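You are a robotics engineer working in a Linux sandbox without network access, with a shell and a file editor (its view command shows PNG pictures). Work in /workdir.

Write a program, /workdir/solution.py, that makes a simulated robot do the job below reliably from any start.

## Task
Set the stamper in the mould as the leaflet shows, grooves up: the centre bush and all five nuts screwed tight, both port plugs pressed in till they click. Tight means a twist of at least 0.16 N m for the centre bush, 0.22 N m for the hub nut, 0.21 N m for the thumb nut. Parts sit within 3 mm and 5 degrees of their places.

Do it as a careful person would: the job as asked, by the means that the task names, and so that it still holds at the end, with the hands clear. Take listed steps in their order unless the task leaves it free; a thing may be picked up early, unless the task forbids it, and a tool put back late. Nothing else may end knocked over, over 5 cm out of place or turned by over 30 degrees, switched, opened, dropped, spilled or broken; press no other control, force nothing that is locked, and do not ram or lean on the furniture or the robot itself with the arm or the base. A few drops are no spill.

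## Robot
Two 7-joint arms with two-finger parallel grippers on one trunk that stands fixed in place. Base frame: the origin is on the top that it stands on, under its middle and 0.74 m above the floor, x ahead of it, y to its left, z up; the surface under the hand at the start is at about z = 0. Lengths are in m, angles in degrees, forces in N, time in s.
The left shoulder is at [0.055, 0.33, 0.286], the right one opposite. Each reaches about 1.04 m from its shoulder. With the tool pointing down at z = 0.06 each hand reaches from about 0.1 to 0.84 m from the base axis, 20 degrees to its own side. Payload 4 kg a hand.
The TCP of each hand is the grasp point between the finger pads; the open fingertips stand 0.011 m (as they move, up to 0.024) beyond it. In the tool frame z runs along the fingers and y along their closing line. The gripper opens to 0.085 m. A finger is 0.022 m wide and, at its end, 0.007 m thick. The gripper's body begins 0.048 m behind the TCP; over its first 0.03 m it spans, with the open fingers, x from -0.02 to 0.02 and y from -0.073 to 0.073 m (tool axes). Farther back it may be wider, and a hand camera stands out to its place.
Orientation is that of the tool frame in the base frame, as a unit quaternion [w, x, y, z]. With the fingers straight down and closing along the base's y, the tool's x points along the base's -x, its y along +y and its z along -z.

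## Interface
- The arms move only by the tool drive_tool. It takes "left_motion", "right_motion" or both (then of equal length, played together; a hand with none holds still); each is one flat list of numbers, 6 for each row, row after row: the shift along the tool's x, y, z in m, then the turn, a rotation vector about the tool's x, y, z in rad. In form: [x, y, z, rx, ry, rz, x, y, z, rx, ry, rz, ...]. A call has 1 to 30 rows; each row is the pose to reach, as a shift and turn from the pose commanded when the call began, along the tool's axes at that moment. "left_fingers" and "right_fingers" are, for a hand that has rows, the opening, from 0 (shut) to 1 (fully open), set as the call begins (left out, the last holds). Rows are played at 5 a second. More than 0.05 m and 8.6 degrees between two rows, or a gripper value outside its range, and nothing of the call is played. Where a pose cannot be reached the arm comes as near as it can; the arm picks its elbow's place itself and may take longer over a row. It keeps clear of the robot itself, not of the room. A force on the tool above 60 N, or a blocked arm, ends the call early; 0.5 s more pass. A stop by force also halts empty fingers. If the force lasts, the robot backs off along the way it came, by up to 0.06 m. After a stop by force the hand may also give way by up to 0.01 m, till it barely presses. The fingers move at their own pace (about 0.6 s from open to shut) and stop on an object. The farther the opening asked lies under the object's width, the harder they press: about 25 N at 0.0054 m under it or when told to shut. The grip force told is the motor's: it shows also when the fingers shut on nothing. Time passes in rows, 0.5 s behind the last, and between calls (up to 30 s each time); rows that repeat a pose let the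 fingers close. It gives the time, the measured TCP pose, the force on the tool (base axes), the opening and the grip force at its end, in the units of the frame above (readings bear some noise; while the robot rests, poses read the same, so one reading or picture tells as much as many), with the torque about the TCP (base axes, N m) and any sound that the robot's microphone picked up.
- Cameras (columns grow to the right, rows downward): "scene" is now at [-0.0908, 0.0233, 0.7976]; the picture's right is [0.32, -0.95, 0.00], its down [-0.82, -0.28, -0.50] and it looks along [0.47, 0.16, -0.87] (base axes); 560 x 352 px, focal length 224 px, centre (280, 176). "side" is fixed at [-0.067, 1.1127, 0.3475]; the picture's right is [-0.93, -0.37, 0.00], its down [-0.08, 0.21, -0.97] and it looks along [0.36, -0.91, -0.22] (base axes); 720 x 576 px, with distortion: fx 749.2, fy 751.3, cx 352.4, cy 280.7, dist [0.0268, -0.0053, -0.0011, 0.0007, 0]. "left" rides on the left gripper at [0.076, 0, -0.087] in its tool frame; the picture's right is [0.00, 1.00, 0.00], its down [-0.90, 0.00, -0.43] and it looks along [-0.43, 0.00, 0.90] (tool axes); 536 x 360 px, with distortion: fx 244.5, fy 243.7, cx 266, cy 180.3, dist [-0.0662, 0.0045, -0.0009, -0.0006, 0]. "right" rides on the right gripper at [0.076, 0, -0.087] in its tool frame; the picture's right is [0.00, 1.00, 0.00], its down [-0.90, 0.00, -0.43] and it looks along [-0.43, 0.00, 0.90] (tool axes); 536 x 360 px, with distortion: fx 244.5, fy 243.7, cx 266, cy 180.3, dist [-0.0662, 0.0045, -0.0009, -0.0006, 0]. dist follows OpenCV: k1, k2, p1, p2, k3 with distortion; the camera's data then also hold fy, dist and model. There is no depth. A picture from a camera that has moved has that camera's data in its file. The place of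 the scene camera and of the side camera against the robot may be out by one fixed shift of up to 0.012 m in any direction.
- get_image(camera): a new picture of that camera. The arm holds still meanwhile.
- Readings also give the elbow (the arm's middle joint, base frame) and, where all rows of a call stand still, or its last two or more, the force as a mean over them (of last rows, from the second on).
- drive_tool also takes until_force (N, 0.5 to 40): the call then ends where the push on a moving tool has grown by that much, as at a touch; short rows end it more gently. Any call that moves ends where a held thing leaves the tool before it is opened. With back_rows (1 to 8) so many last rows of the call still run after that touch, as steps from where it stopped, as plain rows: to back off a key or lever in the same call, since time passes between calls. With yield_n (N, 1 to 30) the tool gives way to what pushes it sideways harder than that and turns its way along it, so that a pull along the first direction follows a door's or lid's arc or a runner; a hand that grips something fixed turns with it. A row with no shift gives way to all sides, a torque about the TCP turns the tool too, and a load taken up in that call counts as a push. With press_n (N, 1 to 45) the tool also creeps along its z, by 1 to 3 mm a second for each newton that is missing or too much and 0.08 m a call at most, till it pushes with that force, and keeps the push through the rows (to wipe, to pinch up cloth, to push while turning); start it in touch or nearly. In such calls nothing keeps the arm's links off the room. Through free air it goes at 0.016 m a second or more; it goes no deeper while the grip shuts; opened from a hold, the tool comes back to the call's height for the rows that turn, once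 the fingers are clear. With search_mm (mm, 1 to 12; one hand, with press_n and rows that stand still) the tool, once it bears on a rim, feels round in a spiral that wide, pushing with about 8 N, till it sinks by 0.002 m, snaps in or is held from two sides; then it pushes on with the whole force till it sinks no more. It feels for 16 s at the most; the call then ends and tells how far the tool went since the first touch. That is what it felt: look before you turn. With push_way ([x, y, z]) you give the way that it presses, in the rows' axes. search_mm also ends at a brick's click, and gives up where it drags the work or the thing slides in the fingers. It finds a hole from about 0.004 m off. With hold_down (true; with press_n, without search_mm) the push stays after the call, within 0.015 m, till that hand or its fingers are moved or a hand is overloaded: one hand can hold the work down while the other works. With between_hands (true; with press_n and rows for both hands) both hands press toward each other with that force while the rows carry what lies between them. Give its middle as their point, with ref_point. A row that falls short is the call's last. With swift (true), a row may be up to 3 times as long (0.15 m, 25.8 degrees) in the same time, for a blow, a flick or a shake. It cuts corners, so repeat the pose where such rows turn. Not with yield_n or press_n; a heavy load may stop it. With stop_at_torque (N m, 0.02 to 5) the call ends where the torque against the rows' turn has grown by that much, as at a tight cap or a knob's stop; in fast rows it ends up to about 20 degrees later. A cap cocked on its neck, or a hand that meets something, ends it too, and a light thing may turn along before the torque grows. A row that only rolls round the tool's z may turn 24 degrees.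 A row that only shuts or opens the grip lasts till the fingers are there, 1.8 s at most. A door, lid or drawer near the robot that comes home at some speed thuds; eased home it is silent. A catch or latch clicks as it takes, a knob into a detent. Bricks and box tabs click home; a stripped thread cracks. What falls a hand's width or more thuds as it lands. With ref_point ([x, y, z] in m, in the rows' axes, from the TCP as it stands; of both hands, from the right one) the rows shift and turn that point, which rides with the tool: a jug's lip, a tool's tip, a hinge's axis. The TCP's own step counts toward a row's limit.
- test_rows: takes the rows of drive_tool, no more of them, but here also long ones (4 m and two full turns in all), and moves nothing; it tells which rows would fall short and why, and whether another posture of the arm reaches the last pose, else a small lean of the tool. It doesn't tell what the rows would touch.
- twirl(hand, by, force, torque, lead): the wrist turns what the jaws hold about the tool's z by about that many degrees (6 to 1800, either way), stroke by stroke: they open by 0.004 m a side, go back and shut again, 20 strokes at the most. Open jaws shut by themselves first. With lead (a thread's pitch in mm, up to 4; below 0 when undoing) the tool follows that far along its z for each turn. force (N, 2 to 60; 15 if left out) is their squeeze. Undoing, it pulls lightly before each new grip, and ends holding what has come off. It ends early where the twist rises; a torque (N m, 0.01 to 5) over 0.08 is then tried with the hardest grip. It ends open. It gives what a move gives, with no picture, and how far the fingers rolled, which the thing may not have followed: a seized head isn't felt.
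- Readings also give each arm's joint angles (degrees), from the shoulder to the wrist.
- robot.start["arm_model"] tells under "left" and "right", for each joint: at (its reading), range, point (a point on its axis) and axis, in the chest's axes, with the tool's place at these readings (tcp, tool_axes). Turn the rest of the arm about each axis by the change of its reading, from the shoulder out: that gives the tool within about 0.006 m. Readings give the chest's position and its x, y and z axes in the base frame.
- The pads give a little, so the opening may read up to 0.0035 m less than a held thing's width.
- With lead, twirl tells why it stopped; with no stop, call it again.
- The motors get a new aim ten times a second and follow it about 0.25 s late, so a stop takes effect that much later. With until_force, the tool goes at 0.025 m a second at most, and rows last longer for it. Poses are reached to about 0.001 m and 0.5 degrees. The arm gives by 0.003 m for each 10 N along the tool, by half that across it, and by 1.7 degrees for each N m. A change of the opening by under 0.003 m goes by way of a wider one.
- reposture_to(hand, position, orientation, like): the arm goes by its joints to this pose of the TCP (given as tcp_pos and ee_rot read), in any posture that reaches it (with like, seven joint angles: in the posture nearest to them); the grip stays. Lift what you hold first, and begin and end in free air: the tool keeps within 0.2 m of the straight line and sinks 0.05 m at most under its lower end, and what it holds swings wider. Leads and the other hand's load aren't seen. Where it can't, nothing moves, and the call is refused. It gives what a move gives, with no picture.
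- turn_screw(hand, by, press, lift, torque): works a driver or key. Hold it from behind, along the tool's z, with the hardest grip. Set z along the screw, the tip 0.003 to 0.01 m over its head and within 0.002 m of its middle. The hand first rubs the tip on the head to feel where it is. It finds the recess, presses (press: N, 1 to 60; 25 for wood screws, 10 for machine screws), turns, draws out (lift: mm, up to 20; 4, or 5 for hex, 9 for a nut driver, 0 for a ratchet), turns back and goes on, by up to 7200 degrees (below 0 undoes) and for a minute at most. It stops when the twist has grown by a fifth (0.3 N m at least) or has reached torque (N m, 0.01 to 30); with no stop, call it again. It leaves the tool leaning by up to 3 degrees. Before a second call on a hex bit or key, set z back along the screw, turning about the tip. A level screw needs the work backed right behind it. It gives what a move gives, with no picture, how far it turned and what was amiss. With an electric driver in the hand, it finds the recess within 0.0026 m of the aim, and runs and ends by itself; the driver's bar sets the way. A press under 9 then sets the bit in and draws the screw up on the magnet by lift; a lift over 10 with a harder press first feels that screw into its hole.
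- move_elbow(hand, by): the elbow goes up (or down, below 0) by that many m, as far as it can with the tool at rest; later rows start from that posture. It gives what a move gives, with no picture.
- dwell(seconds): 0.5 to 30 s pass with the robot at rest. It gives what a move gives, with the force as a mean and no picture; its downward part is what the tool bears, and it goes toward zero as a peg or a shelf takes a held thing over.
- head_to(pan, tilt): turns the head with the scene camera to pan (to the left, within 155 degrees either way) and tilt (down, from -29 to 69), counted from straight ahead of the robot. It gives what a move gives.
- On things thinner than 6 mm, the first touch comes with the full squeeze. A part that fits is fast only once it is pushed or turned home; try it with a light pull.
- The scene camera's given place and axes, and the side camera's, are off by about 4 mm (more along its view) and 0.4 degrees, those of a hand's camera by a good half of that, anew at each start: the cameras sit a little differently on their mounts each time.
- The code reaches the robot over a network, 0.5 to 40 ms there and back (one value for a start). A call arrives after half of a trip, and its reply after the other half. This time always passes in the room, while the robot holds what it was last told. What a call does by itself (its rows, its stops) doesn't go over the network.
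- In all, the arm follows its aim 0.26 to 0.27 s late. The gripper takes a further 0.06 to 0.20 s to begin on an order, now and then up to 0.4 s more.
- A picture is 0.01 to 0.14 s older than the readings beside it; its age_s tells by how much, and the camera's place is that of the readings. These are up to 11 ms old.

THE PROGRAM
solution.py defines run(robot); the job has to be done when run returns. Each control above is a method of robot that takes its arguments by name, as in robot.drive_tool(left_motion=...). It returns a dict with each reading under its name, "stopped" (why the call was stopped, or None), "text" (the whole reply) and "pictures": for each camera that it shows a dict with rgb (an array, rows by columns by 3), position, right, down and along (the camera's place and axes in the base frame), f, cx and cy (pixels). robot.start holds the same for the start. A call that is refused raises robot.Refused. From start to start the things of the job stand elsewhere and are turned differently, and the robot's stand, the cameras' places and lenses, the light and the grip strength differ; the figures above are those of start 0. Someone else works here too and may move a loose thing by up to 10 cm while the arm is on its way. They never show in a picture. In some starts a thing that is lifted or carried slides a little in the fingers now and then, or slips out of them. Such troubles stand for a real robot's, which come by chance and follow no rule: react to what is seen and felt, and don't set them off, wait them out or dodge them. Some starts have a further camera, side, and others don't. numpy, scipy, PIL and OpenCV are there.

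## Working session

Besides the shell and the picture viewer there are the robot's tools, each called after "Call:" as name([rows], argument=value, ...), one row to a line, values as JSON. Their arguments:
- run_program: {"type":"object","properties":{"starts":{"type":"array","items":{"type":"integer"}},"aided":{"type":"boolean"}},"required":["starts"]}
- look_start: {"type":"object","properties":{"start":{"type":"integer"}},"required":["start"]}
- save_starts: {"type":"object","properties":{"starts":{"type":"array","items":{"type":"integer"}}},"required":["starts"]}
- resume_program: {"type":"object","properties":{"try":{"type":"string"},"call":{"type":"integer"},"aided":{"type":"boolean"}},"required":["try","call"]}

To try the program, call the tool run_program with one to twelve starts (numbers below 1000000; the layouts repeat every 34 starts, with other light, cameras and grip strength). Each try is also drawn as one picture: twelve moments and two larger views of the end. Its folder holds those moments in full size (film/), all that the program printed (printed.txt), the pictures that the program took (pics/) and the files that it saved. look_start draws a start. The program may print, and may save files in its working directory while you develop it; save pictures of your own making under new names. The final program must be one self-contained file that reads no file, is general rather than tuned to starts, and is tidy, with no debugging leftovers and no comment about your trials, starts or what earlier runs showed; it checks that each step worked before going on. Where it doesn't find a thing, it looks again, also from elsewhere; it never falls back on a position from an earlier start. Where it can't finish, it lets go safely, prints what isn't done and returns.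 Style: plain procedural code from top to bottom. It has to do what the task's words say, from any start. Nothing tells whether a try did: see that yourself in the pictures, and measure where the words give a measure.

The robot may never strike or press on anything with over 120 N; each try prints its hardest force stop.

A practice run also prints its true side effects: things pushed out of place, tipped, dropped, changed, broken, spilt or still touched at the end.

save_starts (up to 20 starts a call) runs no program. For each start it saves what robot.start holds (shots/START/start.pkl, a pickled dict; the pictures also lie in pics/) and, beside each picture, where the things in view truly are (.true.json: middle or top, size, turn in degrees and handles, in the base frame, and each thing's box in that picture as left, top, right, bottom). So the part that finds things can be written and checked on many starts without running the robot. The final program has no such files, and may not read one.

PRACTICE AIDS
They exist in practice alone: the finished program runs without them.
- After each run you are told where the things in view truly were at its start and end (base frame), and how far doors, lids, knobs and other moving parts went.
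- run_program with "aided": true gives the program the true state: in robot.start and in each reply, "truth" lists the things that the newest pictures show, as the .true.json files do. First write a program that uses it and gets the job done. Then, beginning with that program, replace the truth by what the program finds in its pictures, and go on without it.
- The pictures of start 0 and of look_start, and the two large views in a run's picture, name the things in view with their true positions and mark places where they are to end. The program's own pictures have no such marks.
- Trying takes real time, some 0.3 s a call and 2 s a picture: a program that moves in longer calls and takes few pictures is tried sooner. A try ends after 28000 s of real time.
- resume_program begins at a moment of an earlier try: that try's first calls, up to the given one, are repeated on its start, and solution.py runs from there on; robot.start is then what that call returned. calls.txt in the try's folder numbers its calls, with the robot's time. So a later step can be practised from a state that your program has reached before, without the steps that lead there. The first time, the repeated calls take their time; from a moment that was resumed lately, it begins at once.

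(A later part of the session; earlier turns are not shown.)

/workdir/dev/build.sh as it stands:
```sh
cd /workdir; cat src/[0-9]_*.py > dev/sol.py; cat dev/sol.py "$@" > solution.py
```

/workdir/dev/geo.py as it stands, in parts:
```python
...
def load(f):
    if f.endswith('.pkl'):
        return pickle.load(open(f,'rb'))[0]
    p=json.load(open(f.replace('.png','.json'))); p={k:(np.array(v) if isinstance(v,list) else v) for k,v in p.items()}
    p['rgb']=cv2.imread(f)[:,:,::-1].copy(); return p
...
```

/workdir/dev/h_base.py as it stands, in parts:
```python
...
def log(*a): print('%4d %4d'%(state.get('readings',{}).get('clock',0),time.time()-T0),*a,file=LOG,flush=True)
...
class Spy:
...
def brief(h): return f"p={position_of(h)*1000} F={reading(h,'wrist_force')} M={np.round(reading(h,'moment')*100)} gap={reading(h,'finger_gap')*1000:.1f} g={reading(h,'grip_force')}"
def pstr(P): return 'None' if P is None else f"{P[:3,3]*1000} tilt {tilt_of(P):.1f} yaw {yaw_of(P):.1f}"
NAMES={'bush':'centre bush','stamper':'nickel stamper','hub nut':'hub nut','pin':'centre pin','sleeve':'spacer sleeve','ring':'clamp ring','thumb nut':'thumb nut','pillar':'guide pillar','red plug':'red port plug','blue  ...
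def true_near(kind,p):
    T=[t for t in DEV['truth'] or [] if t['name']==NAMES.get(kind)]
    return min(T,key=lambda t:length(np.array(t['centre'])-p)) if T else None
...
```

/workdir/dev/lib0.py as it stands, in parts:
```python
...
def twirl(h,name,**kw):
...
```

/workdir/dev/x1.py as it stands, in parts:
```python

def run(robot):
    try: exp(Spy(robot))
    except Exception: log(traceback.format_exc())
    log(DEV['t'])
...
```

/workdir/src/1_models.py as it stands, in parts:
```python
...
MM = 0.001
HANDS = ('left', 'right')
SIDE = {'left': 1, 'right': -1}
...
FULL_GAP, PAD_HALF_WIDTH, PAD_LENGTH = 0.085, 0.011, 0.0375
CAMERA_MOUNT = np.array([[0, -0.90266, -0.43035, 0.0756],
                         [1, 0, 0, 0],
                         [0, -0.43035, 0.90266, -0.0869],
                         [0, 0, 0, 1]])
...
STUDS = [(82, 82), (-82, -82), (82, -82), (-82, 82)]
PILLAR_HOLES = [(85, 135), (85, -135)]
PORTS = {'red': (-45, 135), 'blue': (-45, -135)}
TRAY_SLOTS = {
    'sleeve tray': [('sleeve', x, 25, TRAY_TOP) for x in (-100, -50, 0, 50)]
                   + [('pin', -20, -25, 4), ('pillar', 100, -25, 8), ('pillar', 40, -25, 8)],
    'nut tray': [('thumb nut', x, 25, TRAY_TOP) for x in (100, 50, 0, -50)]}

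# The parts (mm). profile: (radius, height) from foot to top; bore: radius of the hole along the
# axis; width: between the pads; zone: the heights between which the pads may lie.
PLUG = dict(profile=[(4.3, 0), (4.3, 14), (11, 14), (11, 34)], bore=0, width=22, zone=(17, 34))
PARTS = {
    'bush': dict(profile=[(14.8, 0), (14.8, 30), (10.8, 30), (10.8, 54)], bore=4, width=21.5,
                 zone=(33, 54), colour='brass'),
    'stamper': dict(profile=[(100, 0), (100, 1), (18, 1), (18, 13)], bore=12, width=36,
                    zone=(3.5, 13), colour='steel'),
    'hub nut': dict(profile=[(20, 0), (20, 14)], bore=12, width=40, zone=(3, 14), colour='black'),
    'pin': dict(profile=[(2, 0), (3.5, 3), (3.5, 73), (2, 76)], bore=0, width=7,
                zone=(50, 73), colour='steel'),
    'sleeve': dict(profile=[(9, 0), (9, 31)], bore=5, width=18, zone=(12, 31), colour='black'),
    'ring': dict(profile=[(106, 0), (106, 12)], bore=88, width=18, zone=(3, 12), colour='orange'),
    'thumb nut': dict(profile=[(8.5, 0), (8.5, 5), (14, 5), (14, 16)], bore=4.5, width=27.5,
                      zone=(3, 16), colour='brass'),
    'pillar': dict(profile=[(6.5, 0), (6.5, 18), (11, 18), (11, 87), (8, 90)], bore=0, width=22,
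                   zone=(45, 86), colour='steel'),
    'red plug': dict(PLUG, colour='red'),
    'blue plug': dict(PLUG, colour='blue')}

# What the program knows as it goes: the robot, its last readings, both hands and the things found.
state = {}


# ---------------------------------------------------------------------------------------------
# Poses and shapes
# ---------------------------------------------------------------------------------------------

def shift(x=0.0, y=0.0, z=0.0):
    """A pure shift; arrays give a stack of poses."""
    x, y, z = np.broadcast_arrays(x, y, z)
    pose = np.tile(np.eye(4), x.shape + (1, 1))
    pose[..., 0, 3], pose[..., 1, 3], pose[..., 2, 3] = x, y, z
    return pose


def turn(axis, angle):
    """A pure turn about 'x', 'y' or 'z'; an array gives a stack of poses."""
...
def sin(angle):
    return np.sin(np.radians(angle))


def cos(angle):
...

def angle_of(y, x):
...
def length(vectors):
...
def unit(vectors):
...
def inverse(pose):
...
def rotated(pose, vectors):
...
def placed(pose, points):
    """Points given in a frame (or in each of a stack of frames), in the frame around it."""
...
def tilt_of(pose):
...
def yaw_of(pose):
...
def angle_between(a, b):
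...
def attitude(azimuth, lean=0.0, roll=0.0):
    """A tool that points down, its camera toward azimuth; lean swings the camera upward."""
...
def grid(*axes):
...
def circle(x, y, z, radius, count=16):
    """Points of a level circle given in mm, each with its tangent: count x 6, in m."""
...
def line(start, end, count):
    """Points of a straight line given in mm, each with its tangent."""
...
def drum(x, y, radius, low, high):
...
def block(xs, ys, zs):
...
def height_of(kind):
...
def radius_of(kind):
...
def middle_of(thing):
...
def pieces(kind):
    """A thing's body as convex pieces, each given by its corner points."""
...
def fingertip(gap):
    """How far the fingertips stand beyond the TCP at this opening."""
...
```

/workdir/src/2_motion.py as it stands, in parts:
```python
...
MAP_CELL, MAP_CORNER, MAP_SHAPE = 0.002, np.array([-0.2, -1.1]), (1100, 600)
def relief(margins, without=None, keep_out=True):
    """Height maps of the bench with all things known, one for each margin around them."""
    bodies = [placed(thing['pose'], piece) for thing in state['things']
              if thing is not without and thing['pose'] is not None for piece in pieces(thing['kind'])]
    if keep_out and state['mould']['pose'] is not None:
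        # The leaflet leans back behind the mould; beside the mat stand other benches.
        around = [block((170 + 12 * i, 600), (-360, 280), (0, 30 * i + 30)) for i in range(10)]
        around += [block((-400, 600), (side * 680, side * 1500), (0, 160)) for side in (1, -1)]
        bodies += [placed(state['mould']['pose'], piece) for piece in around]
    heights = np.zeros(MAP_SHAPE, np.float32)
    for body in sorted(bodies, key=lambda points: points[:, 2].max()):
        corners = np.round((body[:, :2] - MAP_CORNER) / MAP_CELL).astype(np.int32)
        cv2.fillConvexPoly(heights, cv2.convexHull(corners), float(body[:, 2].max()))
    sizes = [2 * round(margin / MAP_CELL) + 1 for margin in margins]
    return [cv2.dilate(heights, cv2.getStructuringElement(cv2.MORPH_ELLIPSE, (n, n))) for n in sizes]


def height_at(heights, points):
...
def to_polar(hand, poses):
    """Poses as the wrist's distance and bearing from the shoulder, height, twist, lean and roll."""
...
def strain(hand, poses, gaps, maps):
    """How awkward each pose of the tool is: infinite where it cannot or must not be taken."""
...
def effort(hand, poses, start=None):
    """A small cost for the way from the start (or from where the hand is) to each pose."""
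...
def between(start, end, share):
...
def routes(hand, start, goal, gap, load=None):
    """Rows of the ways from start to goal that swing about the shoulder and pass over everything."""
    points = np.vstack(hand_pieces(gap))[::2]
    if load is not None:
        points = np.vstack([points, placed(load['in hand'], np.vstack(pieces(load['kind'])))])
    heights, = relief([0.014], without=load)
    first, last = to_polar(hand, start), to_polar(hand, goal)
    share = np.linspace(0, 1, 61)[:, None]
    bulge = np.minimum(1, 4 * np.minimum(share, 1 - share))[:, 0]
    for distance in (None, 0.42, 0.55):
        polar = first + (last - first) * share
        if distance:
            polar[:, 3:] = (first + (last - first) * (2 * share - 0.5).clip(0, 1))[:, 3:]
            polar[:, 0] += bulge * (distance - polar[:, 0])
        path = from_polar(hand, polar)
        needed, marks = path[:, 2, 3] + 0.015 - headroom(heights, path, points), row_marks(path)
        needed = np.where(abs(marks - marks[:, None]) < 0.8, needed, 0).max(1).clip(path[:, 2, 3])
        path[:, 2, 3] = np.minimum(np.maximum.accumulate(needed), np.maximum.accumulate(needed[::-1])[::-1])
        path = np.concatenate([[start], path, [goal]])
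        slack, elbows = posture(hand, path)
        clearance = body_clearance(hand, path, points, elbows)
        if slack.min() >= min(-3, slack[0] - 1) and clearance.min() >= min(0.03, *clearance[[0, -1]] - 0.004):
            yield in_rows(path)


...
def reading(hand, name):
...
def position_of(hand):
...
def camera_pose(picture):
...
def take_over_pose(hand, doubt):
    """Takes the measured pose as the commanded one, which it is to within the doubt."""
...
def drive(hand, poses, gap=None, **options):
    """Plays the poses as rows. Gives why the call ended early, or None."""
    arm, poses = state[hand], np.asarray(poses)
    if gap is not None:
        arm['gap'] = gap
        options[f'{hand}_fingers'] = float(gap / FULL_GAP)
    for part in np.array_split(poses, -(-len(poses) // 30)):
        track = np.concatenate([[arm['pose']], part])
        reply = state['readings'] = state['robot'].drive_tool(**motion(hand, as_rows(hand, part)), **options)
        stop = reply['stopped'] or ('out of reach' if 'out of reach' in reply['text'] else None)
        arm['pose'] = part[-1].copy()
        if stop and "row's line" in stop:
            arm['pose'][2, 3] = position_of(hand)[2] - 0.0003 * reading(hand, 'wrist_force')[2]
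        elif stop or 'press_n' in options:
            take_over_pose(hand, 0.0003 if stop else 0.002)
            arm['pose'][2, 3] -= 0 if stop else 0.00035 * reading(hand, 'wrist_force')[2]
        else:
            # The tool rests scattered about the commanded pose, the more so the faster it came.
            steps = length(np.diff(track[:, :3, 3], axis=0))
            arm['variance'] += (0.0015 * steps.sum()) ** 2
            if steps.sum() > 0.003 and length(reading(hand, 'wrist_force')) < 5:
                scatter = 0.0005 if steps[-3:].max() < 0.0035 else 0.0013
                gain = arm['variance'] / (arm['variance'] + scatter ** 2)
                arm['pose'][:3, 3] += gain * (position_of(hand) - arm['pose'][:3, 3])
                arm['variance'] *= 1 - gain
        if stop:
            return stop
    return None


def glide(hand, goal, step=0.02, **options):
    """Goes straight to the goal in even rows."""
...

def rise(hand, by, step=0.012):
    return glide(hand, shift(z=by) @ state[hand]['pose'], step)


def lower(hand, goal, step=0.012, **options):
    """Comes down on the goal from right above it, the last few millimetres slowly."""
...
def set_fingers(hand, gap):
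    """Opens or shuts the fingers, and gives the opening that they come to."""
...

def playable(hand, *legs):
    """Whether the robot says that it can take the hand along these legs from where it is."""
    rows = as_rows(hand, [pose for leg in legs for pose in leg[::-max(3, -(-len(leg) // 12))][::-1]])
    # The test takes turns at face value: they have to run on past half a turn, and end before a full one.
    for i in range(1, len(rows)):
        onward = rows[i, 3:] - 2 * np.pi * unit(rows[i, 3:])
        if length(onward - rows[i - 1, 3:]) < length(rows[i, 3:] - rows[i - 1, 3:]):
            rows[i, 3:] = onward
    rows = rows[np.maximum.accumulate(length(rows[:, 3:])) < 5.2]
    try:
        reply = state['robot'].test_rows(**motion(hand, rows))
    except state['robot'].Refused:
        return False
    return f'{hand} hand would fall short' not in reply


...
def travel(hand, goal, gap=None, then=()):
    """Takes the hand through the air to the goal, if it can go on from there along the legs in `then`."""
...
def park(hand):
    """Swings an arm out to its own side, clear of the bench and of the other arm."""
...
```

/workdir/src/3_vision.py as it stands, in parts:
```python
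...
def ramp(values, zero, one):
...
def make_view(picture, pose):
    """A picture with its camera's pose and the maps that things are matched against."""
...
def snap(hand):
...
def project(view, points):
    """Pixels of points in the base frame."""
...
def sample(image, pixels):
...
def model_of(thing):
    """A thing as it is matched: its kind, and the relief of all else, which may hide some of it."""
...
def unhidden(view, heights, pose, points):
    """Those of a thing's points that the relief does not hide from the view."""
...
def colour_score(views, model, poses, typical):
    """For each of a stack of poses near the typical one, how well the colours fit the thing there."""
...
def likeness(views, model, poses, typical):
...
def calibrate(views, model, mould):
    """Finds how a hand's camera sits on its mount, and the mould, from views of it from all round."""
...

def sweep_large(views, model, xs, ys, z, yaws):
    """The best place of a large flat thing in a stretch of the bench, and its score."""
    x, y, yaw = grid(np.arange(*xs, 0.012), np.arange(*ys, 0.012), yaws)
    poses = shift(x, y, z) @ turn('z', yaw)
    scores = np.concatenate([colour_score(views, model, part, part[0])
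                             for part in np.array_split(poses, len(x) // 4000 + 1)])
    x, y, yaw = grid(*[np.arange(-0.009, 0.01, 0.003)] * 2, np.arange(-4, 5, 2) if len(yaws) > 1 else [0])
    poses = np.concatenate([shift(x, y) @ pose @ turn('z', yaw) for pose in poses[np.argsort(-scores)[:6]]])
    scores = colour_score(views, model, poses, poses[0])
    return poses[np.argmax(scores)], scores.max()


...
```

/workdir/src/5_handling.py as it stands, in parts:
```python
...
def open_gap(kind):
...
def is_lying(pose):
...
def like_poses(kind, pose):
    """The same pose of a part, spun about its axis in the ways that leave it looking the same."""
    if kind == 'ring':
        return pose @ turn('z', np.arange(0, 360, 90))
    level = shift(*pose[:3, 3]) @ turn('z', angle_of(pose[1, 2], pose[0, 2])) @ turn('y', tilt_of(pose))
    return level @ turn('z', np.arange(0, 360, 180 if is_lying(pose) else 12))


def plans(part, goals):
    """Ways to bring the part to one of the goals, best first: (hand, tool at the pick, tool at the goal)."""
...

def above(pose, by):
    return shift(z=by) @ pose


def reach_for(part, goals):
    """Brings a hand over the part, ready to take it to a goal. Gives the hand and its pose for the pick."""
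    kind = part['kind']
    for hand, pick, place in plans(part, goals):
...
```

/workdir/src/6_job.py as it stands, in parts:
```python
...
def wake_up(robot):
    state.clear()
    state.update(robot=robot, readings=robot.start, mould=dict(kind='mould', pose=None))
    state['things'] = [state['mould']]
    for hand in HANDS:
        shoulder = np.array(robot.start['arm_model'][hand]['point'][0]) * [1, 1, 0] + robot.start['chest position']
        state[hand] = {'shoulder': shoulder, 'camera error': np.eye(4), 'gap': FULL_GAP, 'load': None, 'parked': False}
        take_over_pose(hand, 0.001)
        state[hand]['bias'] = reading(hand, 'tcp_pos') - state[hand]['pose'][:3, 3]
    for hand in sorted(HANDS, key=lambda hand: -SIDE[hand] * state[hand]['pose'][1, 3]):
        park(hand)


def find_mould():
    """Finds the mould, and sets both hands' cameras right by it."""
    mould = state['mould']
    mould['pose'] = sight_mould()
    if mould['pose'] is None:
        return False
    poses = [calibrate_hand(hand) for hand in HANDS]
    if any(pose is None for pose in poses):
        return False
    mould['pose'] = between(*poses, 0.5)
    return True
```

View /tmp/m.png

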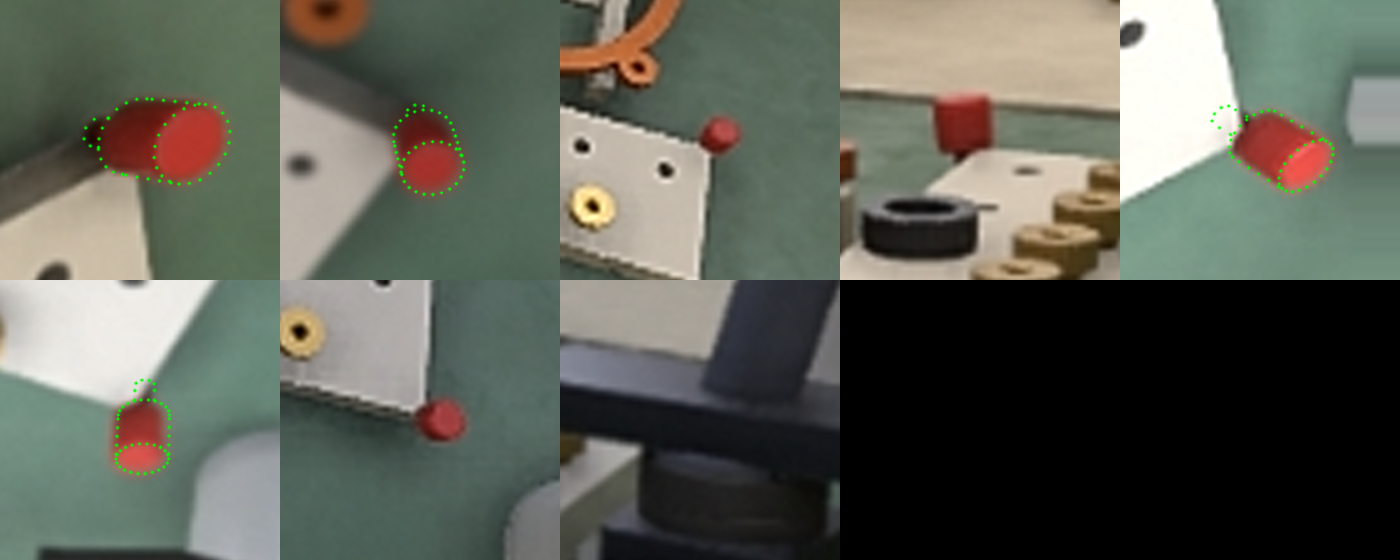

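```bash
cd /workdir; python3 - <<'E'
f='src/1_models.py'; s=open(f).read()
a=s.index("# The parts (mm)."); b=s.index("# What the program knows")
s=s[:a]+'''# The parts (mm). profile: (radius, height) from foot to top; bore: radius of the hole along the
# axis; width: between the pads; zone: the heights between which the pads may lie. levels: the
# foot's height in the mould where it meets the rim of its seat, where it is let go, and at home.
# thread: its lead, and the twist (N m) that counts as tight.
PLUG = dict(profile=[(4.3, 0), (4.3, 14), (11, 14), (11, 34)], bore=0, width=22, zone=(17, 34),
            levels=(28, 18, 14))
PARTS = {
    'bush': dict(profile=[(14.8, 0), (14.8, 30), (10.8, 30), (10.8, 54)], bore=4, colour='brass',
                 width=21.5, zone=(33, 54), levels=(58, 33, 28), thread=(1.5, 0.16)),
    'stamper': dict(profile=[(100, 0), (100, 1), (18, 1), (18, 13)], bore=12, colour='steel',
                    width=36, zone=(3.5, 13), levels=(82, 58, 58)),
    'hub nut': dict(profile=[(20, 0), (20, 14)], bore=12, colour='black',
                    width=40, zone=(3, 14), levels=(82, 76, 71), thread=(1.5, 0.22)),
    'pin': dict(profile=[(2, 0), (3.5, 3), (3.5, 73), (2, 76)], bore=0, colour='steel',
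                width=7, zone=(50, 73), levels=(85, 41, 28)),
    'sleeve': dict(profile=[(9, 0), (9, 31)], bore=5, colour='black',
                   width=18, zone=(12, 31), levels=(82, 28, 28)),
    'ring': dict(profile=[(106, 0), (106, 12)], bore=88, colour='orange',
                 width=18, zone=(3, 12), levels=(82, 59, 59)),
    'thumb nut': dict(profile=[(8.5, 0), (8.5, 5), (14, 5), (14, 16)], bore=4.5, colour='brass',
                      width=27.5, zone=(3, 16), levels=(83, 79, 71), thread=(1.25, 0.21)),
    'pillar': dict(profile=[(6.5, 0), (6.5, 18), (11, 18), (11, 87), (8, 90)], bore=0, colour='steel',
                   width=22, zone=(45, 86), levels=(28, 10, 10)),
    'red plug': dict(PLUG, colour='red'),
    'blue plug': dict(PLUG, colour='blue')}

# The leaflet's steps in their order: a part and its place in the mould
STEPS = ([(kind, (0, 0)) for kind in ('bush', 'stamper', 'hub nut', 'pin')]
         + [('sleeve', stud) for stud in STUDS] + [('ring', (0, 0))]
         + [('thumb nut', stud) for stud in STUDS] + [('pillar', hole) for hole in PILLAR_HOLES]
         + [(f'{colour} plug', port) for colour, port in PORTS.items()])

'''+s[b:]
open(f,'w').write(s)

f='src/2_motion.py'; s=open(f).read()
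s=s.replace('''    heights = np.zeros(MAP_SHAPE, np.float32)
''','''    if not keep_out:
        bodies += [drum(*state[hand]['shoulder'][:2] / MM, 48, 0, 300) for hand in HANDS] + [drum(0, 0, 55, 0, 110)]
    heights = np.zeros(MAP_SHAPE, np.float32)
''')
s=s.replace('''    """Height maps of the bench with all things known, one for each margin around them."""''','''    """Height maps of the bench with all things known, one for each margin around them.

    For moving they also hold the zones to keep out of; for seeing, the robot's own feet.
    """''')
s=s.replace('''        points = np.vstack([points, placed(load['in hand'], np.vstack(pieces(load['kind'])))])
''','''        body = np.vstack(pieces(load['kind']))
        body[:, 2] -= 0.2 * length(body[:, :2])  # a wide part may tip in the fingers
        points = np.vstack([points, placed(load['in hand'], body)])
''')
s=s.replace('''        stop = reply['stopped'] or ('out of reach' if 'out of reach' in reply['text'] else None)
''','''        state['clicks'] += any(word in str(reply.get('heard')) for word in ('snap', 'click'))
        stop = reply['stopped'] or ('out of reach' if 'out of reach' in reply['text'] else None)
''')
s=s.replace('''def rise(hand, by, step=0.012):
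    return glide(hand, shift(z=by) @ state[hand]['pose'], step)
''','''def above(pose, by):
    return shift(z=by) @ pose


def rise(hand, by, **options):
    return glide(hand, above(state[hand]['pose'], by), 0.012, **options)
''')
s=s.replace('''def playable(hand, *legs):''','''def holds(hand):
    part = state[hand]['load']
    return part is not None and abs(reading(hand, 'finger_gap') - PARTS[part['kind']]['width'] * MM) < 0.004


def playable(hand, *legs):''')
s+='''

def go_to_best(hands, poses, cost, gaps, maps, over):
    """Takes one of the hands so far over the handiest of the poses. Gives that hand and pose, or None twice.

    An empty hand opens to the first of the gaps on its way.
    """
    costs = np.array([cost + strain(hand, poses, gaps, maps) + effort(hand, poses) + 2 * state[hand]['parked']
                      for hand in hands])
    for _ in range(12):
        which, best = np.unravel_index(np.argmin(costs), costs.shape)
        hand, pose = hands[which], poses[best]
        if np.isinf(costs[which, best]) or state[hand]['load'] and not holds(hand):
            break
        if travel(hand, above(pose, over), None if state[hand]['load'] else gaps[0], then=[[pose]]):
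            return hand, pose
        costs[which] += 3 * (angle_between(poses, pose) < 35)
        costs[which, best] = np.inf
    return None, None
'''
open(f,'w').write(s)

f='src/3_vision.py'; s=open(f).read()
s=s[:s.index("def sweep_large")]+'''def showing(views, points):
    """The views that have some of the points in their picture."""
    return [view for view in views if sample(view['free'], project(view, points)).any()]


def tiles_of(spots, size):
    """The spots in groups of neighbours."""
    _, tiles = np.unique(np.round(spots / [size, size, 0.005]), axis=0, return_inverse=True)
    return [spots[tiles.ravel() == tile] for tile in np.unique(tiles)]


def best_first(found):
    return sorted(found, key=lambda entry: -entry[1])


def sweep_large(views, thing, spots, yaws, spread):
    """The likeliest poses of a large flat thing at the spots, each with its match, best first."""
    model, found = model_of(thing), []
    for tile in tiles_of(spots, 0.12):
        if showing(views, tile):
            poses = np.concatenate(shift(*tile.T) @ turn('z', yaws)[:, None])
            scores = colour_score(showing(views, tile), model, poses, poses[0])
            found += [(poses[i], scores[i]) for i in np.argsort(-scores)[:2]]
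    return best_first(match(showing(views, placed(pose, circle(0, 0, 0, 80)[:, :3])) or views, model, pose, spread)
                      for pose, _ in best_first(found)[:5])


def resting_poses(kind):
    """The ways that a small part can rest with its middle over the origin: upright, upside down, lying."""
    height = height_of(kind)
    lying = shift(z=radius_of(kind)) @ turn('z', np.arange(0, 360, 10 if height > 0.06 else 20)) @ turn('y', 90)
    return np.concatenate([[np.eye(4), shift(z=height) @ turn('y', 180)], lying @ shift(z=-height / 2)])


def sweep_small(views, part, spots):
    """The likeliest poses of a small part on whatever lies at the spots, each with its match, best first."""
    model = kind, heights = model_of(part)
    spots = np.c_[spots[:, :2], height_at(heights, spots)]
    hue, count = np.zeros((2, len(spots)))
    for view in views:
        pixels = project(view, spots + [0, 0, min(radius_of(kind), height_of(kind) / 2)])
        free = sample(view['free'], pixels)
        hue += free * sample(cv2.dilate(view['maps'][PARTS[kind]['colour']], np.ones((9, 9))), pixels)
        count += free
    likely = (hue > 0.4 * count) & (count >= min(2, len(views)))
    for other in state['things']:
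        if other['kind'] == kind and other is not part and other['pose'] is not None:
            likely &= length(spots[:, :2] - middle_of(other)[:2]) > 1.7 * radius_of(kind)
    found = []
    for tile in tiles_of(spots[likely], 0.04):
        near = sorted(showing(views, tile), key=lambda view: length(view['pose'][:3, 3] - tile[0]))[:4] or views
        stacks = shift(*tile.T) @ resting_poses(kind)[:, None]
        scores = np.array([likeness(near, model, poses, poses[len(poses) // 2]) for poses in stacks])
        found += [(stacks[i, scores[i].argmax()], scores[i].max(), near) for i in np.argsort(-scores.max(1))[:3]]
    return best_first(match(near, model, pose, (3, 3, 4, 6, 6, 6)) for pose, _, near in best_first(found)[:10])
'''
open(f,'w').write(s)
E
cat > src/4_finding.py <<'E'


# ---------------------------------------------------------------------------------------------
# Looking for things
# ---------------------------------------------------------------------------------------------

def look_at(point, distance, slant, hands=HANDS, unlike=()):
    """A view of the point from about that distance and slant, from another side than those in `unlike`."""
    azimuth, lean, stretch = grid(np.arange(0, 360, 15), np.arange(-25, 26, 10), (1, 1.25))
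    sight = np.array([-sin(min(23, slant)), 0, cos(min(23, slant))])
    back = CAMERA_MOUNT[:3, 3] + distance * stretch[:, None] * sight
    poses = shift(*point) @ attitude(azimuth, lean) @ shift(*-back.T)
    sights = rotated(poses, sight)
    cost = abs(np.degrees(np.arccos(-sights[:, 2].clip(-1, 1))) - slant) / 8 + 8 * (stretch - 1)
    for view in unlike:
        cost += 8 * ramp(sights @ unit(point - view['pose'][:3, 3]), cos(1.7 * slant), 1)
    sight_lines = point - sights[:, None] * np.arange(0.03, distance, 0.01)[:, None]
    cost += 4 * (sight_lines[..., 2] < height_at(relief([0], keep_out=False)[0], sight_lines)).any(1)
    hand, _ = go_to_best(hands, above(poses, -0.01), cost, [FULL_GAP], relief([0.02]), 0.01)
    return [snap(hand)] if hand else []


def spots_near(centre, radius, step, z=0.0):
    """A grid of points on the mat round a centre."""
    spots = np.column_stack(grid(*[np.arange(-radius, radius + step / 2, step)] * 2, z)) + centre * [1, 1, 0]
    x, y, _ = placed(inverse(state['mould']['pose']), spots).T
    return spots[(length(spots[:, :2] - centre[:2]) <= radius) & (abs(y) < 0.62) & (x > -0.4) & (x < 0.26)]


def scan(spots, distance, views):
    """Adds views till each of the spots, taken in their order, has shown in two."""
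    heights, = relief([0], keep_out=False)
    spots = np.c_[spots[:, :2], height_at(heights, spots) + 0.015, np.arange(len(spots))]
    count, counted = 2 * (spots[:, 2] > 0.11), 0
    while True:
        for view in views[counted:]:
            shown = unhidden(view, heights, np.eye(4), spots)
            count[shown[:, 3].astype(int)] += sample(cv2.erode(view['free'], np.ones((25, 25))), project(view, shown[:, :3]))
        counted, wanted = len(views), spots[count < 2, :3]
        if not len(wanted):
            return
        point = wanted[length(wanted - wanted[0]) < 0.6 * distance].mean(0)
        got = look_at(point, distance, 14, unlike=showing(views, point[None]))
        views += got
        count[length(spots[:, :3] - wanted[0]) < (0.03 if got else 0.1)] += 1


def sight_mould():
    """The mould's rough pose from the head's camera, or None."""
    spots = np.column_stack(grid(np.arange(0.2, 0.6, 0.012), np.arange(-0.55, 0.55, 0.012), 0))
    for pan in (None, 0, 25, -25):
        if pan is not None:
            state['readings'] = state['robot'].head_to(pan=pan, tilt=60)
        picture = state['robot'].get_image(camera='scene')['pictures']['scene']
        view = make_view(picture, camera_pose(picture))
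        for pose, score in sweep_large([view], state['mould'], spots, np.arange(-24, 25, 6), (8, 8, 0, 0, 0, 3)):
            if score > 0.55:
                return pose
    return None


def calibrate_hand(hand):
    """Views the mould from several sides, which fixes its pose and that of the hand's camera."""
    mould, views = state['mould'], []
    for x, y in ((0, 0.055), (0, -0.055), (-0.03, 0), (0.04, 0), (0, 0.03 * SIDE[hand])):
        views += look_at(placed(mould['pose'], [x, y, 0.04])[0], 0.23, 27, [hand], views)
        if len(views) >= 3:
            model = model_of(mould)
            x, y, yaw = grid(*[np.arange(-0.036, 0.037, 0.003)] * 2, np.arange(-4, 5, 2))
            poses = shift(x, y) @ mould['pose'] @ turn('z', yaw)
            rough = poses[np.argmax(colour_score(views, model, poses, mould['pose']))]
            righted = [dict(view) for view in views]
            error, pose, fit = calibrate(righted, model, rough)
            if fit > 0.7:
                state[hand]['camera error'] = error
                return pose, righted
    return None, []


def find_mould():
    """Finds the mould, and sets both hands' cameras right by it. Gives the views taken."""
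    mould = state['mould']
    mould['pose'] = sight_mould()
    if mould['pose'] is None:
        raise RuntimeError('the mould is not to be seen')
    (left, left_views), (right, right_views) = [calibrate_hand(hand) for hand in HANDS]
    if left is None or right is None:
        raise RuntimeError('the hands\' cameras do not make out the mould')
    mould['pose'] = between(left, right, 0.5)
    return left_views + right_views


def add_thing(kind, pose=None, **more):
    state['things'].append(dict(kind=kind, pose=pose, **more))
    return state['things'][-1]


def find_trays(views):
    """Finds the trays, or finds them anew. What stands in a tray's slots is where the tray is."""
    spots = spots_near(state['mould']['pose'][:3, 3], 0.7, 0.012)
    for tray in [thing for thing in state['things'] if thing['kind'] in TRAY_SLOTS]:
        near = spots if tray['pose'] is None else spots_near(tray['pose'][:3, 3], 0.12, 0.012)
        for pose, score in sweep_large(views, tray, near, np.arange(0, 360, 8), (5, 5, 0, 0, 0, 3))[:1]:
            corners = placed(pose, pieces(tray['kind'])[0])
            if score > 0.7 and all(showing(views, corner[None]) for corner in corners):
                tray['pose'] = pose
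        for part in state['things']:
            if part.get('tray') is tray and tray['pose'] is not None:
                part['pose'] = tray['pose'] @ part['slot']


def least_match(kind):
    """How good a match must be to be believed. Polished steel mirrors what is round it."""
    return {'pin': 0.3, 'pillar': 0.45}.get(kind, 0.6)


def sweep_part(views, part, centre, radius):
    if radius_of(part['kind']) < 0.05:
        return sweep_small(views, part, spots_near(centre, radius, 0.003))
    spots = spots_near(centre, radius, 0.012, np.arange(0.005, 0.09, 0.02))
    yaws = np.arange(0, 90 if part['kind'] == 'ring' else 1, 8)
    return sweep_large(views, part, spots, yaws, (8, 8, 8, 6, 6, 4))


def survey(views):
    """Looks the whole mat over, and notes where everything is."""
    centre = state['mould']['pose'][:3, 3]
    spots = placed(state['mould']['pose'], block(np.arange(-260, 161, 60), np.arange(-560, 561, 70), 0))
    scan(spots[np.argsort(spots[:, 1])], 0.32, views)
    for kind, slots in TRAY_SLOTS.items():
        tray = add_thing(kind)
        for part, x, y, z in slots:
            add_thing(part, tray=tray, slot=shift(x * MM, y * MM, z * MM), sure=True)
    find_trays(views)
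    for kind in ('ring', 'stamper', 'bush', 'hub nut', 'red plug', 'blue plug'):
        part = add_thing(kind, sure=False)
        for pose, score in sweep_part(views, part, centre, 0.7)[:1]:
            if score > least_match(kind):
                part.update(pose=pose, sure=score > 0.8 and tilt_of(pose) < 3 and 'plug' not in kind)
                if kind in ('ring', 'stamper'):
                    add_thing(f'{kind} stand', shift(*pose[:2, 3]) @ turn('z', (yaw_of(pose) + 45) % 90 - 45))


def examine(part, guess):
    """Looks from close by and from three sides at what may be the part. Notes its pose if it is."""
    kind, views = part['kind'], []
    point = middle_of(dict(kind=kind, pose=guess))
    for _ in range(3):
        views += look_at(point, 0.16 + radius_of(kind), 27, unlike=views)
    if len(views) < 2:
        return False
    found = [match(views, model_of(part), guess, (3, 3, 5, 6, 6, 6))] + sweep_part(views, part, point, 0.04)
    pose, score = best_first(found)[0]
    twins = [middle_of(other) for other in state['things']
             if other['kind'] == kind and other is not part and other['pose'] is not None]
    if score < least_match(kind) or any(length(twin - middle_of(dict(kind=kind, pose=pose))) < 0.015 for twin in twins):
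        return False
    if kind in ('hub nut', 'pin', 'sleeve') and tilt_of(pose) > 90:
        pose = pose @ shift(z=height_of(kind)) @ turn('y', 180)
    part.update(pose=pose, sure=True)
    return True


def seek(part):
    """Makes sure where a part is: where it was thought to be, else near there, else anywhere on the mat."""
    if part['pose'] is not None:
        part['last seen'] = part['pose'][:3, 3]
        if examine(part, part['pose']):
            return True
    centre, views, tried = part.get('last seen', state['mould']['pose'][:3, 3]), [], []
    for radius in (0.13, 0.28, 1.3):
        part['pose'] = None
        spots = spots_near(centre, radius, 0.05)
        scan(spots[np.argsort(length(spots - centre))], 0.24 if radius < 0.2 else 0.3, views)
        find_trays(views)
        guesses = [pose for pose, score in sweep_part(views, part, centre, radius) if score > 0.7 * least_match(part['kind'])]
        guesses, part['pose'] = guesses[:6] + ([] if part['pose'] is None else [part['pose']]), None
        for guess in guesses:
            point = middle_of(dict(part, pose=guess))
            if all(length(point - other) > 0.03 for other in tried):
                tried.append(point)
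                if examine(part, guess):
                    return True
    return False
E
python3 - <<'E'
f='/workdir/src/5_handling.py'; s=open(f).read()
s=s.replace('''    level = shift(*pose[:3, 3]) @ turn('z', angle_of(pose[1, 2], pose[0, 2])) @ turn('y', tilt_of(pose))
    return level @ turn('z', np.arange(0, 360, 180 if is_lying(pose) else 12))''','''    bearing = angle_of(pose[1, 2], pose[0, 2])
    spins = np.array([0, 180]) if is_lying(pose) else np.arange(0, 360, 10) - bearing
    return shift(*pose[:3, 3]) @ turn('z', bearing) @ turn('y', tilt_of(pose)) @ turn('z', spins)''')
s=s.replace('''def above(pose, by):
    return shift(z=by) @ pose


''','')
s+='''

def stopovers(part, goals):
    """Sets of resting poses on free spots of the mat from which the part can be brought to the goals."""
    kind = part['kind']
    spots = spots_near(state['mould']['pose'][:3, 3], 0.7, 0.02)
    spots = spots[height_at(relief([radius_of(kind) + height_of(kind) / 2 + 0.03], without=part)[0], spots) == 0]
    spans = np.array([length(spots[:, :2] - state[hand]['shoulder'][:2]) for hand in HANDS])
    cost = abs(spans - 0.45).max(0) + 0.3 * length(spots - part['pose'][:3, 3])
    stands = tilt_of(part['pose']) < 135 and PARTS[kind]['profile'][0][0] > 8
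    for _ in range(6):
        spot = spots[np.argmin(cost)]
        cost += length(spots - spot) < 0.12
        rests = shift(*spot) @ (resting_poses(kind)[:1] if stands else resting_poses(kind)[2::2])
        rests = [rest for rest in rests if next(plans(dict(part, pose=rest), goals), None)]
        if rests:
            yield np.concatenate([like_poses(kind, rest) for rest in rests])


# ---------------------------------------------------------------------------------------------
# Taking, carrying and putting
# ---------------------------------------------------------------------------------------------

def measure_grip(hand, spread):
    """Sees how the part lies in the fingers now. It can slide between the pads and tip about their line."""
    part, view = state[hand]['load'], snap(hand)
    pose, score = match([view], model_of(part), view['tool'] @ part['in hand'], spread, view['tool'] @ shift(z=0.012))
    if score > 0.7 * least_match(part['kind']):
        part['in hand'] = inverse(view['tool']) @ pose


def held_pose(hand):
    tool = state[hand]['pose'].copy()
    tool[:3, 3] = position_of(hand)
    return tool @ state[hand]['load']['in hand']


def let_go(hand):
    """Opens the fingers and rises clear. A part that had slipped from them is somewhere below."""
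    part = state[hand]['load']
    pose, was_held = held_pose(hand), holds(hand)
    part.update({'pose': pose if was_held else None, 'last seen': pose[:3, 3], 'sure': False})
    state[hand]['load'] = None
    set_fingers(hand, open_gap(part['kind']))
    rise(hand, max(0.02, placed(pose, np.vstack(pieces(part['kind'])))[:, 2].max() + 0.05 - position_of(hand)[2]))


def pick_up(hand, part, pick):
    """From right over it: sees that the part is still there, grips it and lifts it. Gives whether it is held."""
    kind = part['kind']
    if kind == 'pin' and part.get('tray'):
        tray, score = match([snap(hand)], model_of(part['tray']), part['tray']['pose'], (2, 2, 0, 0, 0, 1))
        pose = tray @ part['slot']
    else:
        pose, score = match([snap(hand)], model_of(part), part['pose'], (3, 3, 0, 0, 0, 2))
    part['sure'] = False
    if score < least_match(kind) or length(pose[:3, 3] - part['pose'][:3, 3]) > 0.008:
        return False
    if kind == 'ring' or is_lying(pose):
        pick = pose @ inverse(part['in hand'])
    else:
        pick = shift(*pose[:3, 3] - part['pose'][:3, 3]) @ pick
    if lower(hand, pick, until_force=8) and position_of(hand)[2] > pick[2, 3] + 0.003:
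        rise(hand, 0.05)
        return False
    x, _, z = placed(inverse(pick), position_of(hand))[0]
    part['in hand'] = shift(-x, 0, -z) @ part['in hand']
    state[hand]['load'] = part
    set_fingers(hand, 0)
    if holds(hand):
        rise(hand, 0.03, until_force=20)
        part.update(pose=None, tray=None)
    if not holds(hand):
        let_go(hand)
        return False
    measure_grip(hand, (1.5, 0.5, 1, 2, 2, 1) if kind == 'ring' else (1.5, 0, 0.5, 0, 2, 0))
    return True


def carry_over(hand, goals, height):
    """Holds the part squarely that high over one of the goals. Gives the tool's pose for the goal, or None."""
    part = state[hand]['load']
    kind = part['kind']
    maps, gaps = relief([0.002, 0.006, 0.012]), [PARTS[kind]['width'] * MM, open_gap(kind)]
    for _ in range(4):
        _, place = go_to_best([hand], goals @ inverse(part['in hand']), 0, gaps, maps, height + 0.1 * radius_of(kind))
        if place is None:
            return None
        goal = place @ part['in hand']
        measure_grip(hand, (1.5, 0.5, 2, 2, 6, 1) if kind == 'ring' else (1, 0, 2, 0, 6, 0))
        righted = goal @ inverse(part['in hand'])
        if angle_between(righted, place) < 4:
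            return righted
    return None


def put(hand, goals, depth):
    """Sets the held part down at one of the goals, that far below a rim, and lets go. Gives whether it went in."""
    for _ in range(4):
        place = carry_over(hand, goals, depth + 0.012)
        if place is None:
            break
        goal = goals[np.argmin(angle_between(goals, place @ state[hand]['load']['in hand']))]
        if lower(hand, above(place, depth + 0.005)):
            continue
        stop = lower(hand, above(place, -0.003), 0.003, until_force=6)
        if stop and holds(hand) and depth and held_pose(hand)[2, 3] - goal[2, 3] > min(0.003, 0.4 * depth):
            stop = drive(hand, [state[hand]['pose']] * 2, press_n=10, search_mm=3,
                         push_way=(-state[hand]['pose'][2, :3]).tolist())
        short = held_pose(hand)[2, 3] - goal[2, 3]
        if holds(hand) and short < max(0.6 * depth, 0.003 * (not depth or 'sank' in str(stop))):
            let_go(hand)
            return True
        if not holds(hand):
            break
        rise(hand, 0.012 + depth - short, until_force=20)
    return False


def set_aside(hand, goals):
    """Lays a part that will not go in on a free spot, to be gripped afresh."""
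    part = state[hand]['load']
    for rests in stopovers(dict(part, pose=held_pose(hand)), goals):
        if not holds(hand) or put(hand, rests, 0):
            break
    if holds(hand):
        raise RuntimeError(f'there is nowhere to put the {part["kind"]}')


def move(part, goals, depth):
    """One go at bringing a part to a goal, or else nearer to it. Gives the hand that has let it go there, or None."""
    hand, pick = reach_for(part, goals)
    direct = hand is not None
    for rests in () if direct else stopovers(part, goals):
        hand, pick = reach_for(part, rests)
        if hand:
            break
    if hand is None:
        raise RuntimeError(f'no hand can get at the {part["kind"]}')
    if not pick_up(hand, part, pick):
        return None
    if put(hand, goals, depth) if direct else put(hand, rests, 0):
        return hand if direct else None
    if holds(hand):
        set_aside(hand, goals)
    if state[hand]['load']:
        let_go(hand)
    return None


# ---------------------------------------------------------------------------------------------
# Screwing and pressing
# ---------------------------------------------------------------------------------------------

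def come_over(part, tips, gap, over):
    """Brings a hand upright over a part. Gives it, and its pose with the fingertips at the point `tips`."""
    poses = shift(*tips) @ attitude(np.arange(0, 360, 15)) @ shift(z=-fingertip(gap))
    twists = np.array([to_polar(hand, poses)[:, 3] for hand in HANDS])
    gaps = [open_gap(part['kind']), gap] if gap else [0]
    hand, pose = go_to_best(HANDS, poses, abs(twists) / 40, gaps, relief([0.002], without=part), over)
    if hand is None:
        raise RuntimeError(f'no hand can get over the {part["kind"]}')
    return hand, pose


def screw_tight(part, home):
    """Turns a part down its thread till it takes a twist well over the one asked. Gives the hand, or None."""
    spec = PARTS[part['kind']]
    lead, twist = spec['thread']
    tips = placed(home, [0, 0, (spec['zone'][0] + (6 if part['kind'] == 'bush' else 3.5)) * MM])[0]
    hand, pose = come_over(part, tips, spec['width'] * MM, 0.035)
    stop = None
    for _ in range(7):
        if stop or glide(hand, above(pose, 0.004), 0.012) or lower(hand, pose, until_force=8):
            break
        reply = state['robot'].twirl(hand=hand, by=900, force=15, torque=round(1.6 * twist, 3), lead=lead)
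        state['readings'], stop = reply, reply['stopped']
        take_over_pose(hand, 0.001)
    set_fingers(hand, open_gap(part['kind']))
    rise(hand, 0.045)
    return hand if 'rose to the torque' in str(stop) else None


def press_home(part, home, force):
    """Presses on a part's top with the shut fingertips. Gives whether it is then as low as it should be."""
    top = placed(home, [0, 0, height_of(part['kind'])])[0]
    hand, pose = come_over(part, top, 0, 0.03)
    set_fingers(hand, 0)
    lower(hand, above(pose, 0.016))
    touched = lower(hand, above(pose, -0.006), 0.002, until_force=4)
    if touched:
        drive(hand, [state[hand]['pose']] * 8, press_n=force)
    height = position_of(hand)[2] - pose[2, 3]
    rise(hand, 0.04)
    return bool(touched) and abs(height) < 0.002
'''
open(f,'w').write(s)
f='/workdir/src/2_motion.py'; s=open(f).read()
s=s.replace('''    costs = np.array([cost + strain(hand, poses, gaps, maps) + effort(hand, poses) + 2 * state[hand]['parked']
                      for hand in hands])''','''    costs = cost + np.array([strain(hand, poses, gaps, maps) + effort(hand, poses) + 2 * state[hand]['parked']
                             for hand in hands])''')
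open(f,'w').write(s)
f='/workdir/src/6_job.py'; s=open(f).read()
s=s[:s.index("def find_mould")].replace("mould=dict(kind='mould', pose=None))","mould=dict(kind='mould', pose=None), clicks=0)")+'''def is_at(part, seat, play):
    """Whether the part is known to stand in the seat, or up to `play` higher."""
    if not part['sure']:
        return False
    off = inverse(seat) @ part['pose']
    x, y, z = middle_of(dict(part, pose=off)) - [0, 0, height_of(part['kind']) / 2]
    turned = part['kind'] == 'ring' and abs((yaw_of(off) + 45) % 90 - 45) > 2
    lean = 1.5 if radius_of(part['kind']) > 0.05 else 8
    return np.hypot(x, y) < 0.003 and -0.003 < z < play + 0.0025 and tilt_of(off) < lean and not turned


def glance(hand, part, seat):
    """Sees from where the hand is whether the part stands about in the seat."""
    pose, score = match([snap(hand)], model_of(part), seat, (1, 1, 3, 1.5, 1.5, 0.5))
    part.update(pose=pose, sure=score > least_match(part['kind']))


def install(part, place):
    """Does one step of the leaflet, from wherever the part is and wherever it may get to."""
    kind = part['kind']
    rim, rest, home = state['mould']['pose'] @ shift(*np.multiply(place, MM), np.multiply(PARTS[kind]['levels'], MM))
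    play, clicks = rest[2, 3] - home[2, 3], state['clicks']
    for _ in range(10):
        if not (part['sure'] and part['pose'] is not None or seek(part)):
            raise RuntimeError(f'the {kind} is nowhere to be seen')
        if not is_at(part, home, play):
            hand = move(part, like_poses(kind, rest), rim[2, 3] - rest[2, 3])
            if hand is None:
                continue
            if kind != 'pin':
                glance(hand, part, rest)
                part['sure'] = is_at(part, home, play)
                if not part['sure']:
                    continue
        part.update(pose=rest, sure=False)
        if 'thread' in PARTS[kind]:
            hand = screw_tight(part, home)
            if hand is None:
                continue
            glance(hand, part, home)
            if not (is_at(part, home, 0) or examine(part, home) and is_at(part, home, 0)):
                continue
        elif kind == 'pin' and not press_home(part, home, 4):
            continue
        elif 'plug' in kind and not (press_home(part, home, 25) and state['clicks'] > clicks):
            continue
        part.update(pose=home, done=True)
        return
    raise RuntimeError(f'the {kind} does not go home')


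def next_part(kind):
    """One of the parts of that kind that are not yet in the mould."""
    return next(part for part in state['things'] if part['kind'] == kind and not part.get('done'))


def run(robot):
    to_do = list(STEPS)
    try:
        wake_up(robot)
        survey(find_mould())
        while to_do:
            kind, place = to_do[0]
            install(next_part(kind), place)
            to_do.pop(0)
    except (RuntimeError, robot.Refused) as trouble:
        print(f'Stopped: {trouble}.')
    for hand in HANDS:
        if not state[hand]['parked']:
            park(hand)
    print('Not done: ' + ', '.join(kind for kind, _ in to_do) + '.' if to_do else 'The stamper is set.')
'''
open(f,'w').write(s)
E
cat > dev/x2.py <<'E'
# full job with logging
def terr(k,P):
    if P is None: return 'None'
    if k not in NAMES: return pstr(P)
    c=middle_of(dict(kind=k,pose=P)); t=true_near(k,c)
    return f"c={c*1000} tilt {tilt_of(P):.0f}"+('' if t is None else f"/{t['tilt']} err={(c-t['centre'])*1000}")
import sys
_match=match
def match(views,model,pose,spread,frame=None):
    P,sc=_match(views,model,pose,spread,frame); by=sys._getframe(1).f_code.co_name
    if by in('pick_up','measure_grip','glance','examine'):
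        o=''
        if by=='measure_grip':
            a,b=inverse(frame)@pose,inverse(frame)@P; o=f"d={(middle_of(dict(kind=model[0],pose=b))-middle_of(dict(kind=model[0],pose=a)))*1000} {angle_between(a,b):.1f}deg"
        log(f"  {by} #{DEV['n']} {sc:.2f}",terr(model[0],P),o)
    return P,sc
def spy(name,before=None,after=None):
    f=globals()[name]
    def g(*a,**k):
        if before: log(name,before(*a,**k))
        r=f(*a,**k)
        if after: log(' '+name,'->',after(r,*a,**k))
        return r
    globals()[name]=g
spy('find_mould',None,lambda r:pstr(state['mould']['pose']))
spy('scan',None,lambda r,s,d,v:f'{len(v)} views')
spy('sweep_part',None,lambda r,v,p,c,rad:f"{p['kind']} #{DEV['n']} "+(terr(p['kind'],r[0][0])+' '+' '.join('%.2f/%.0f/%.0f'%(f,tilt_of(P),length(P[:2,3]-r[0][0][:2,3])*1000) for P,f in r[:5]) if r else 'nothing'))
spy('find_trays',None,lambda r,v:[pstr(t['pose']) for t in state['things'] if t['kind'] in TRAY_SLOTS])
spy('examine',None,lambda r,p,g:f"{r} {terr(p['kind'],p['pose'])}")
spy('seek',lambda p:p['kind'],lambda r,p:r)
spy('reach_for',None,lambda r,p,g:f"{r[0]} {to_polar(*r)[1:]}" if r[0] else None)
spy('pick_up',None,lambda r,h,p,k:f"{r} {brief(h)}")
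spy('let_go',lambda h:f"foot={held_pose(h)[2,3]*1000:.1f} {brief(h)}")
spy('put',None,lambda r,*a:r)
spy('screw_tight',None,lambda r,*a:r)
spy('press_home',None,lambda r,*a:f"{r} clicks {state['clicks']}")
_rise=rise
def rise(hand,by,**k):
    if sys._getframe(1).f_code.co_name in('put','press_home'): log('  before rise',brief(hand))
    return _rise(hand,by,**k)
_install=install
def install(part,place):
    DEV['tag']=part['kind']; log('=====',part['kind'],place)
    if DEV.get('quick') and part['kind']=='thumb nut' and place!=STUDS[0]: PARTS['thumb nut'].pop('thread',None); PARTS['thumb nut']['levels']=(83,79,79)
    try: _install(part,place)
    except RuntimeError as e:
        log('FAILED',e); part['done']=True
        if any(state[h]['load'] for h in HANDS): raise
exp=_run
E
sed -i 's/^def run(robot):/_run=run\ndef run(robot):/' dev/h_base.py
echo "DEV.update(limit=1700,quick=True)" > /tmp/o.py; sh dev/build.sh dev/h_base.py dev/x2.py /tmp/o.py; python3 -m pyflakes solution.py 2>&1 | head; cd /tmp && python3 -c "
import sys; sys.path.insert(0,'/workdir'); import solution"
```

```text
python3.13: No module named pyflakesTraceback (most recent call last):
  File "<string>", line 2, in <module>
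    import sys; sys.path.insert(0,'/workdir'); import solution
                                               ^^^^^^^^^^^^^^^
  File "/workdir/solution.py", line 1590, in <module>
    exp=_run
        ^^^^
NameError: name '_run' is not defined. Did you mean: 'run'?
```

```bash
cd /workdir; sed -i 's/^exp=_run$//' dev/x2.py; cat >> dev/x2.py <<'E'
exp=run
def run(robot):
    try: exp(Spy(robot))
    except Exception: log(traceback.format_exc())
    log({k:(v[0],round(v[1])) for k,v in DEV['t'].items()})
E
echo "DEV.update(limit=600,quick=True)" > /tmp/o.py; sh dev/build.sh dev/h_base.py dev/x2.py /tmp/o.py; cd /tmp && python3 -c "
import sys; sys.path.insert(0,'/workdir'); import solution"
```

```text
(no output)
```

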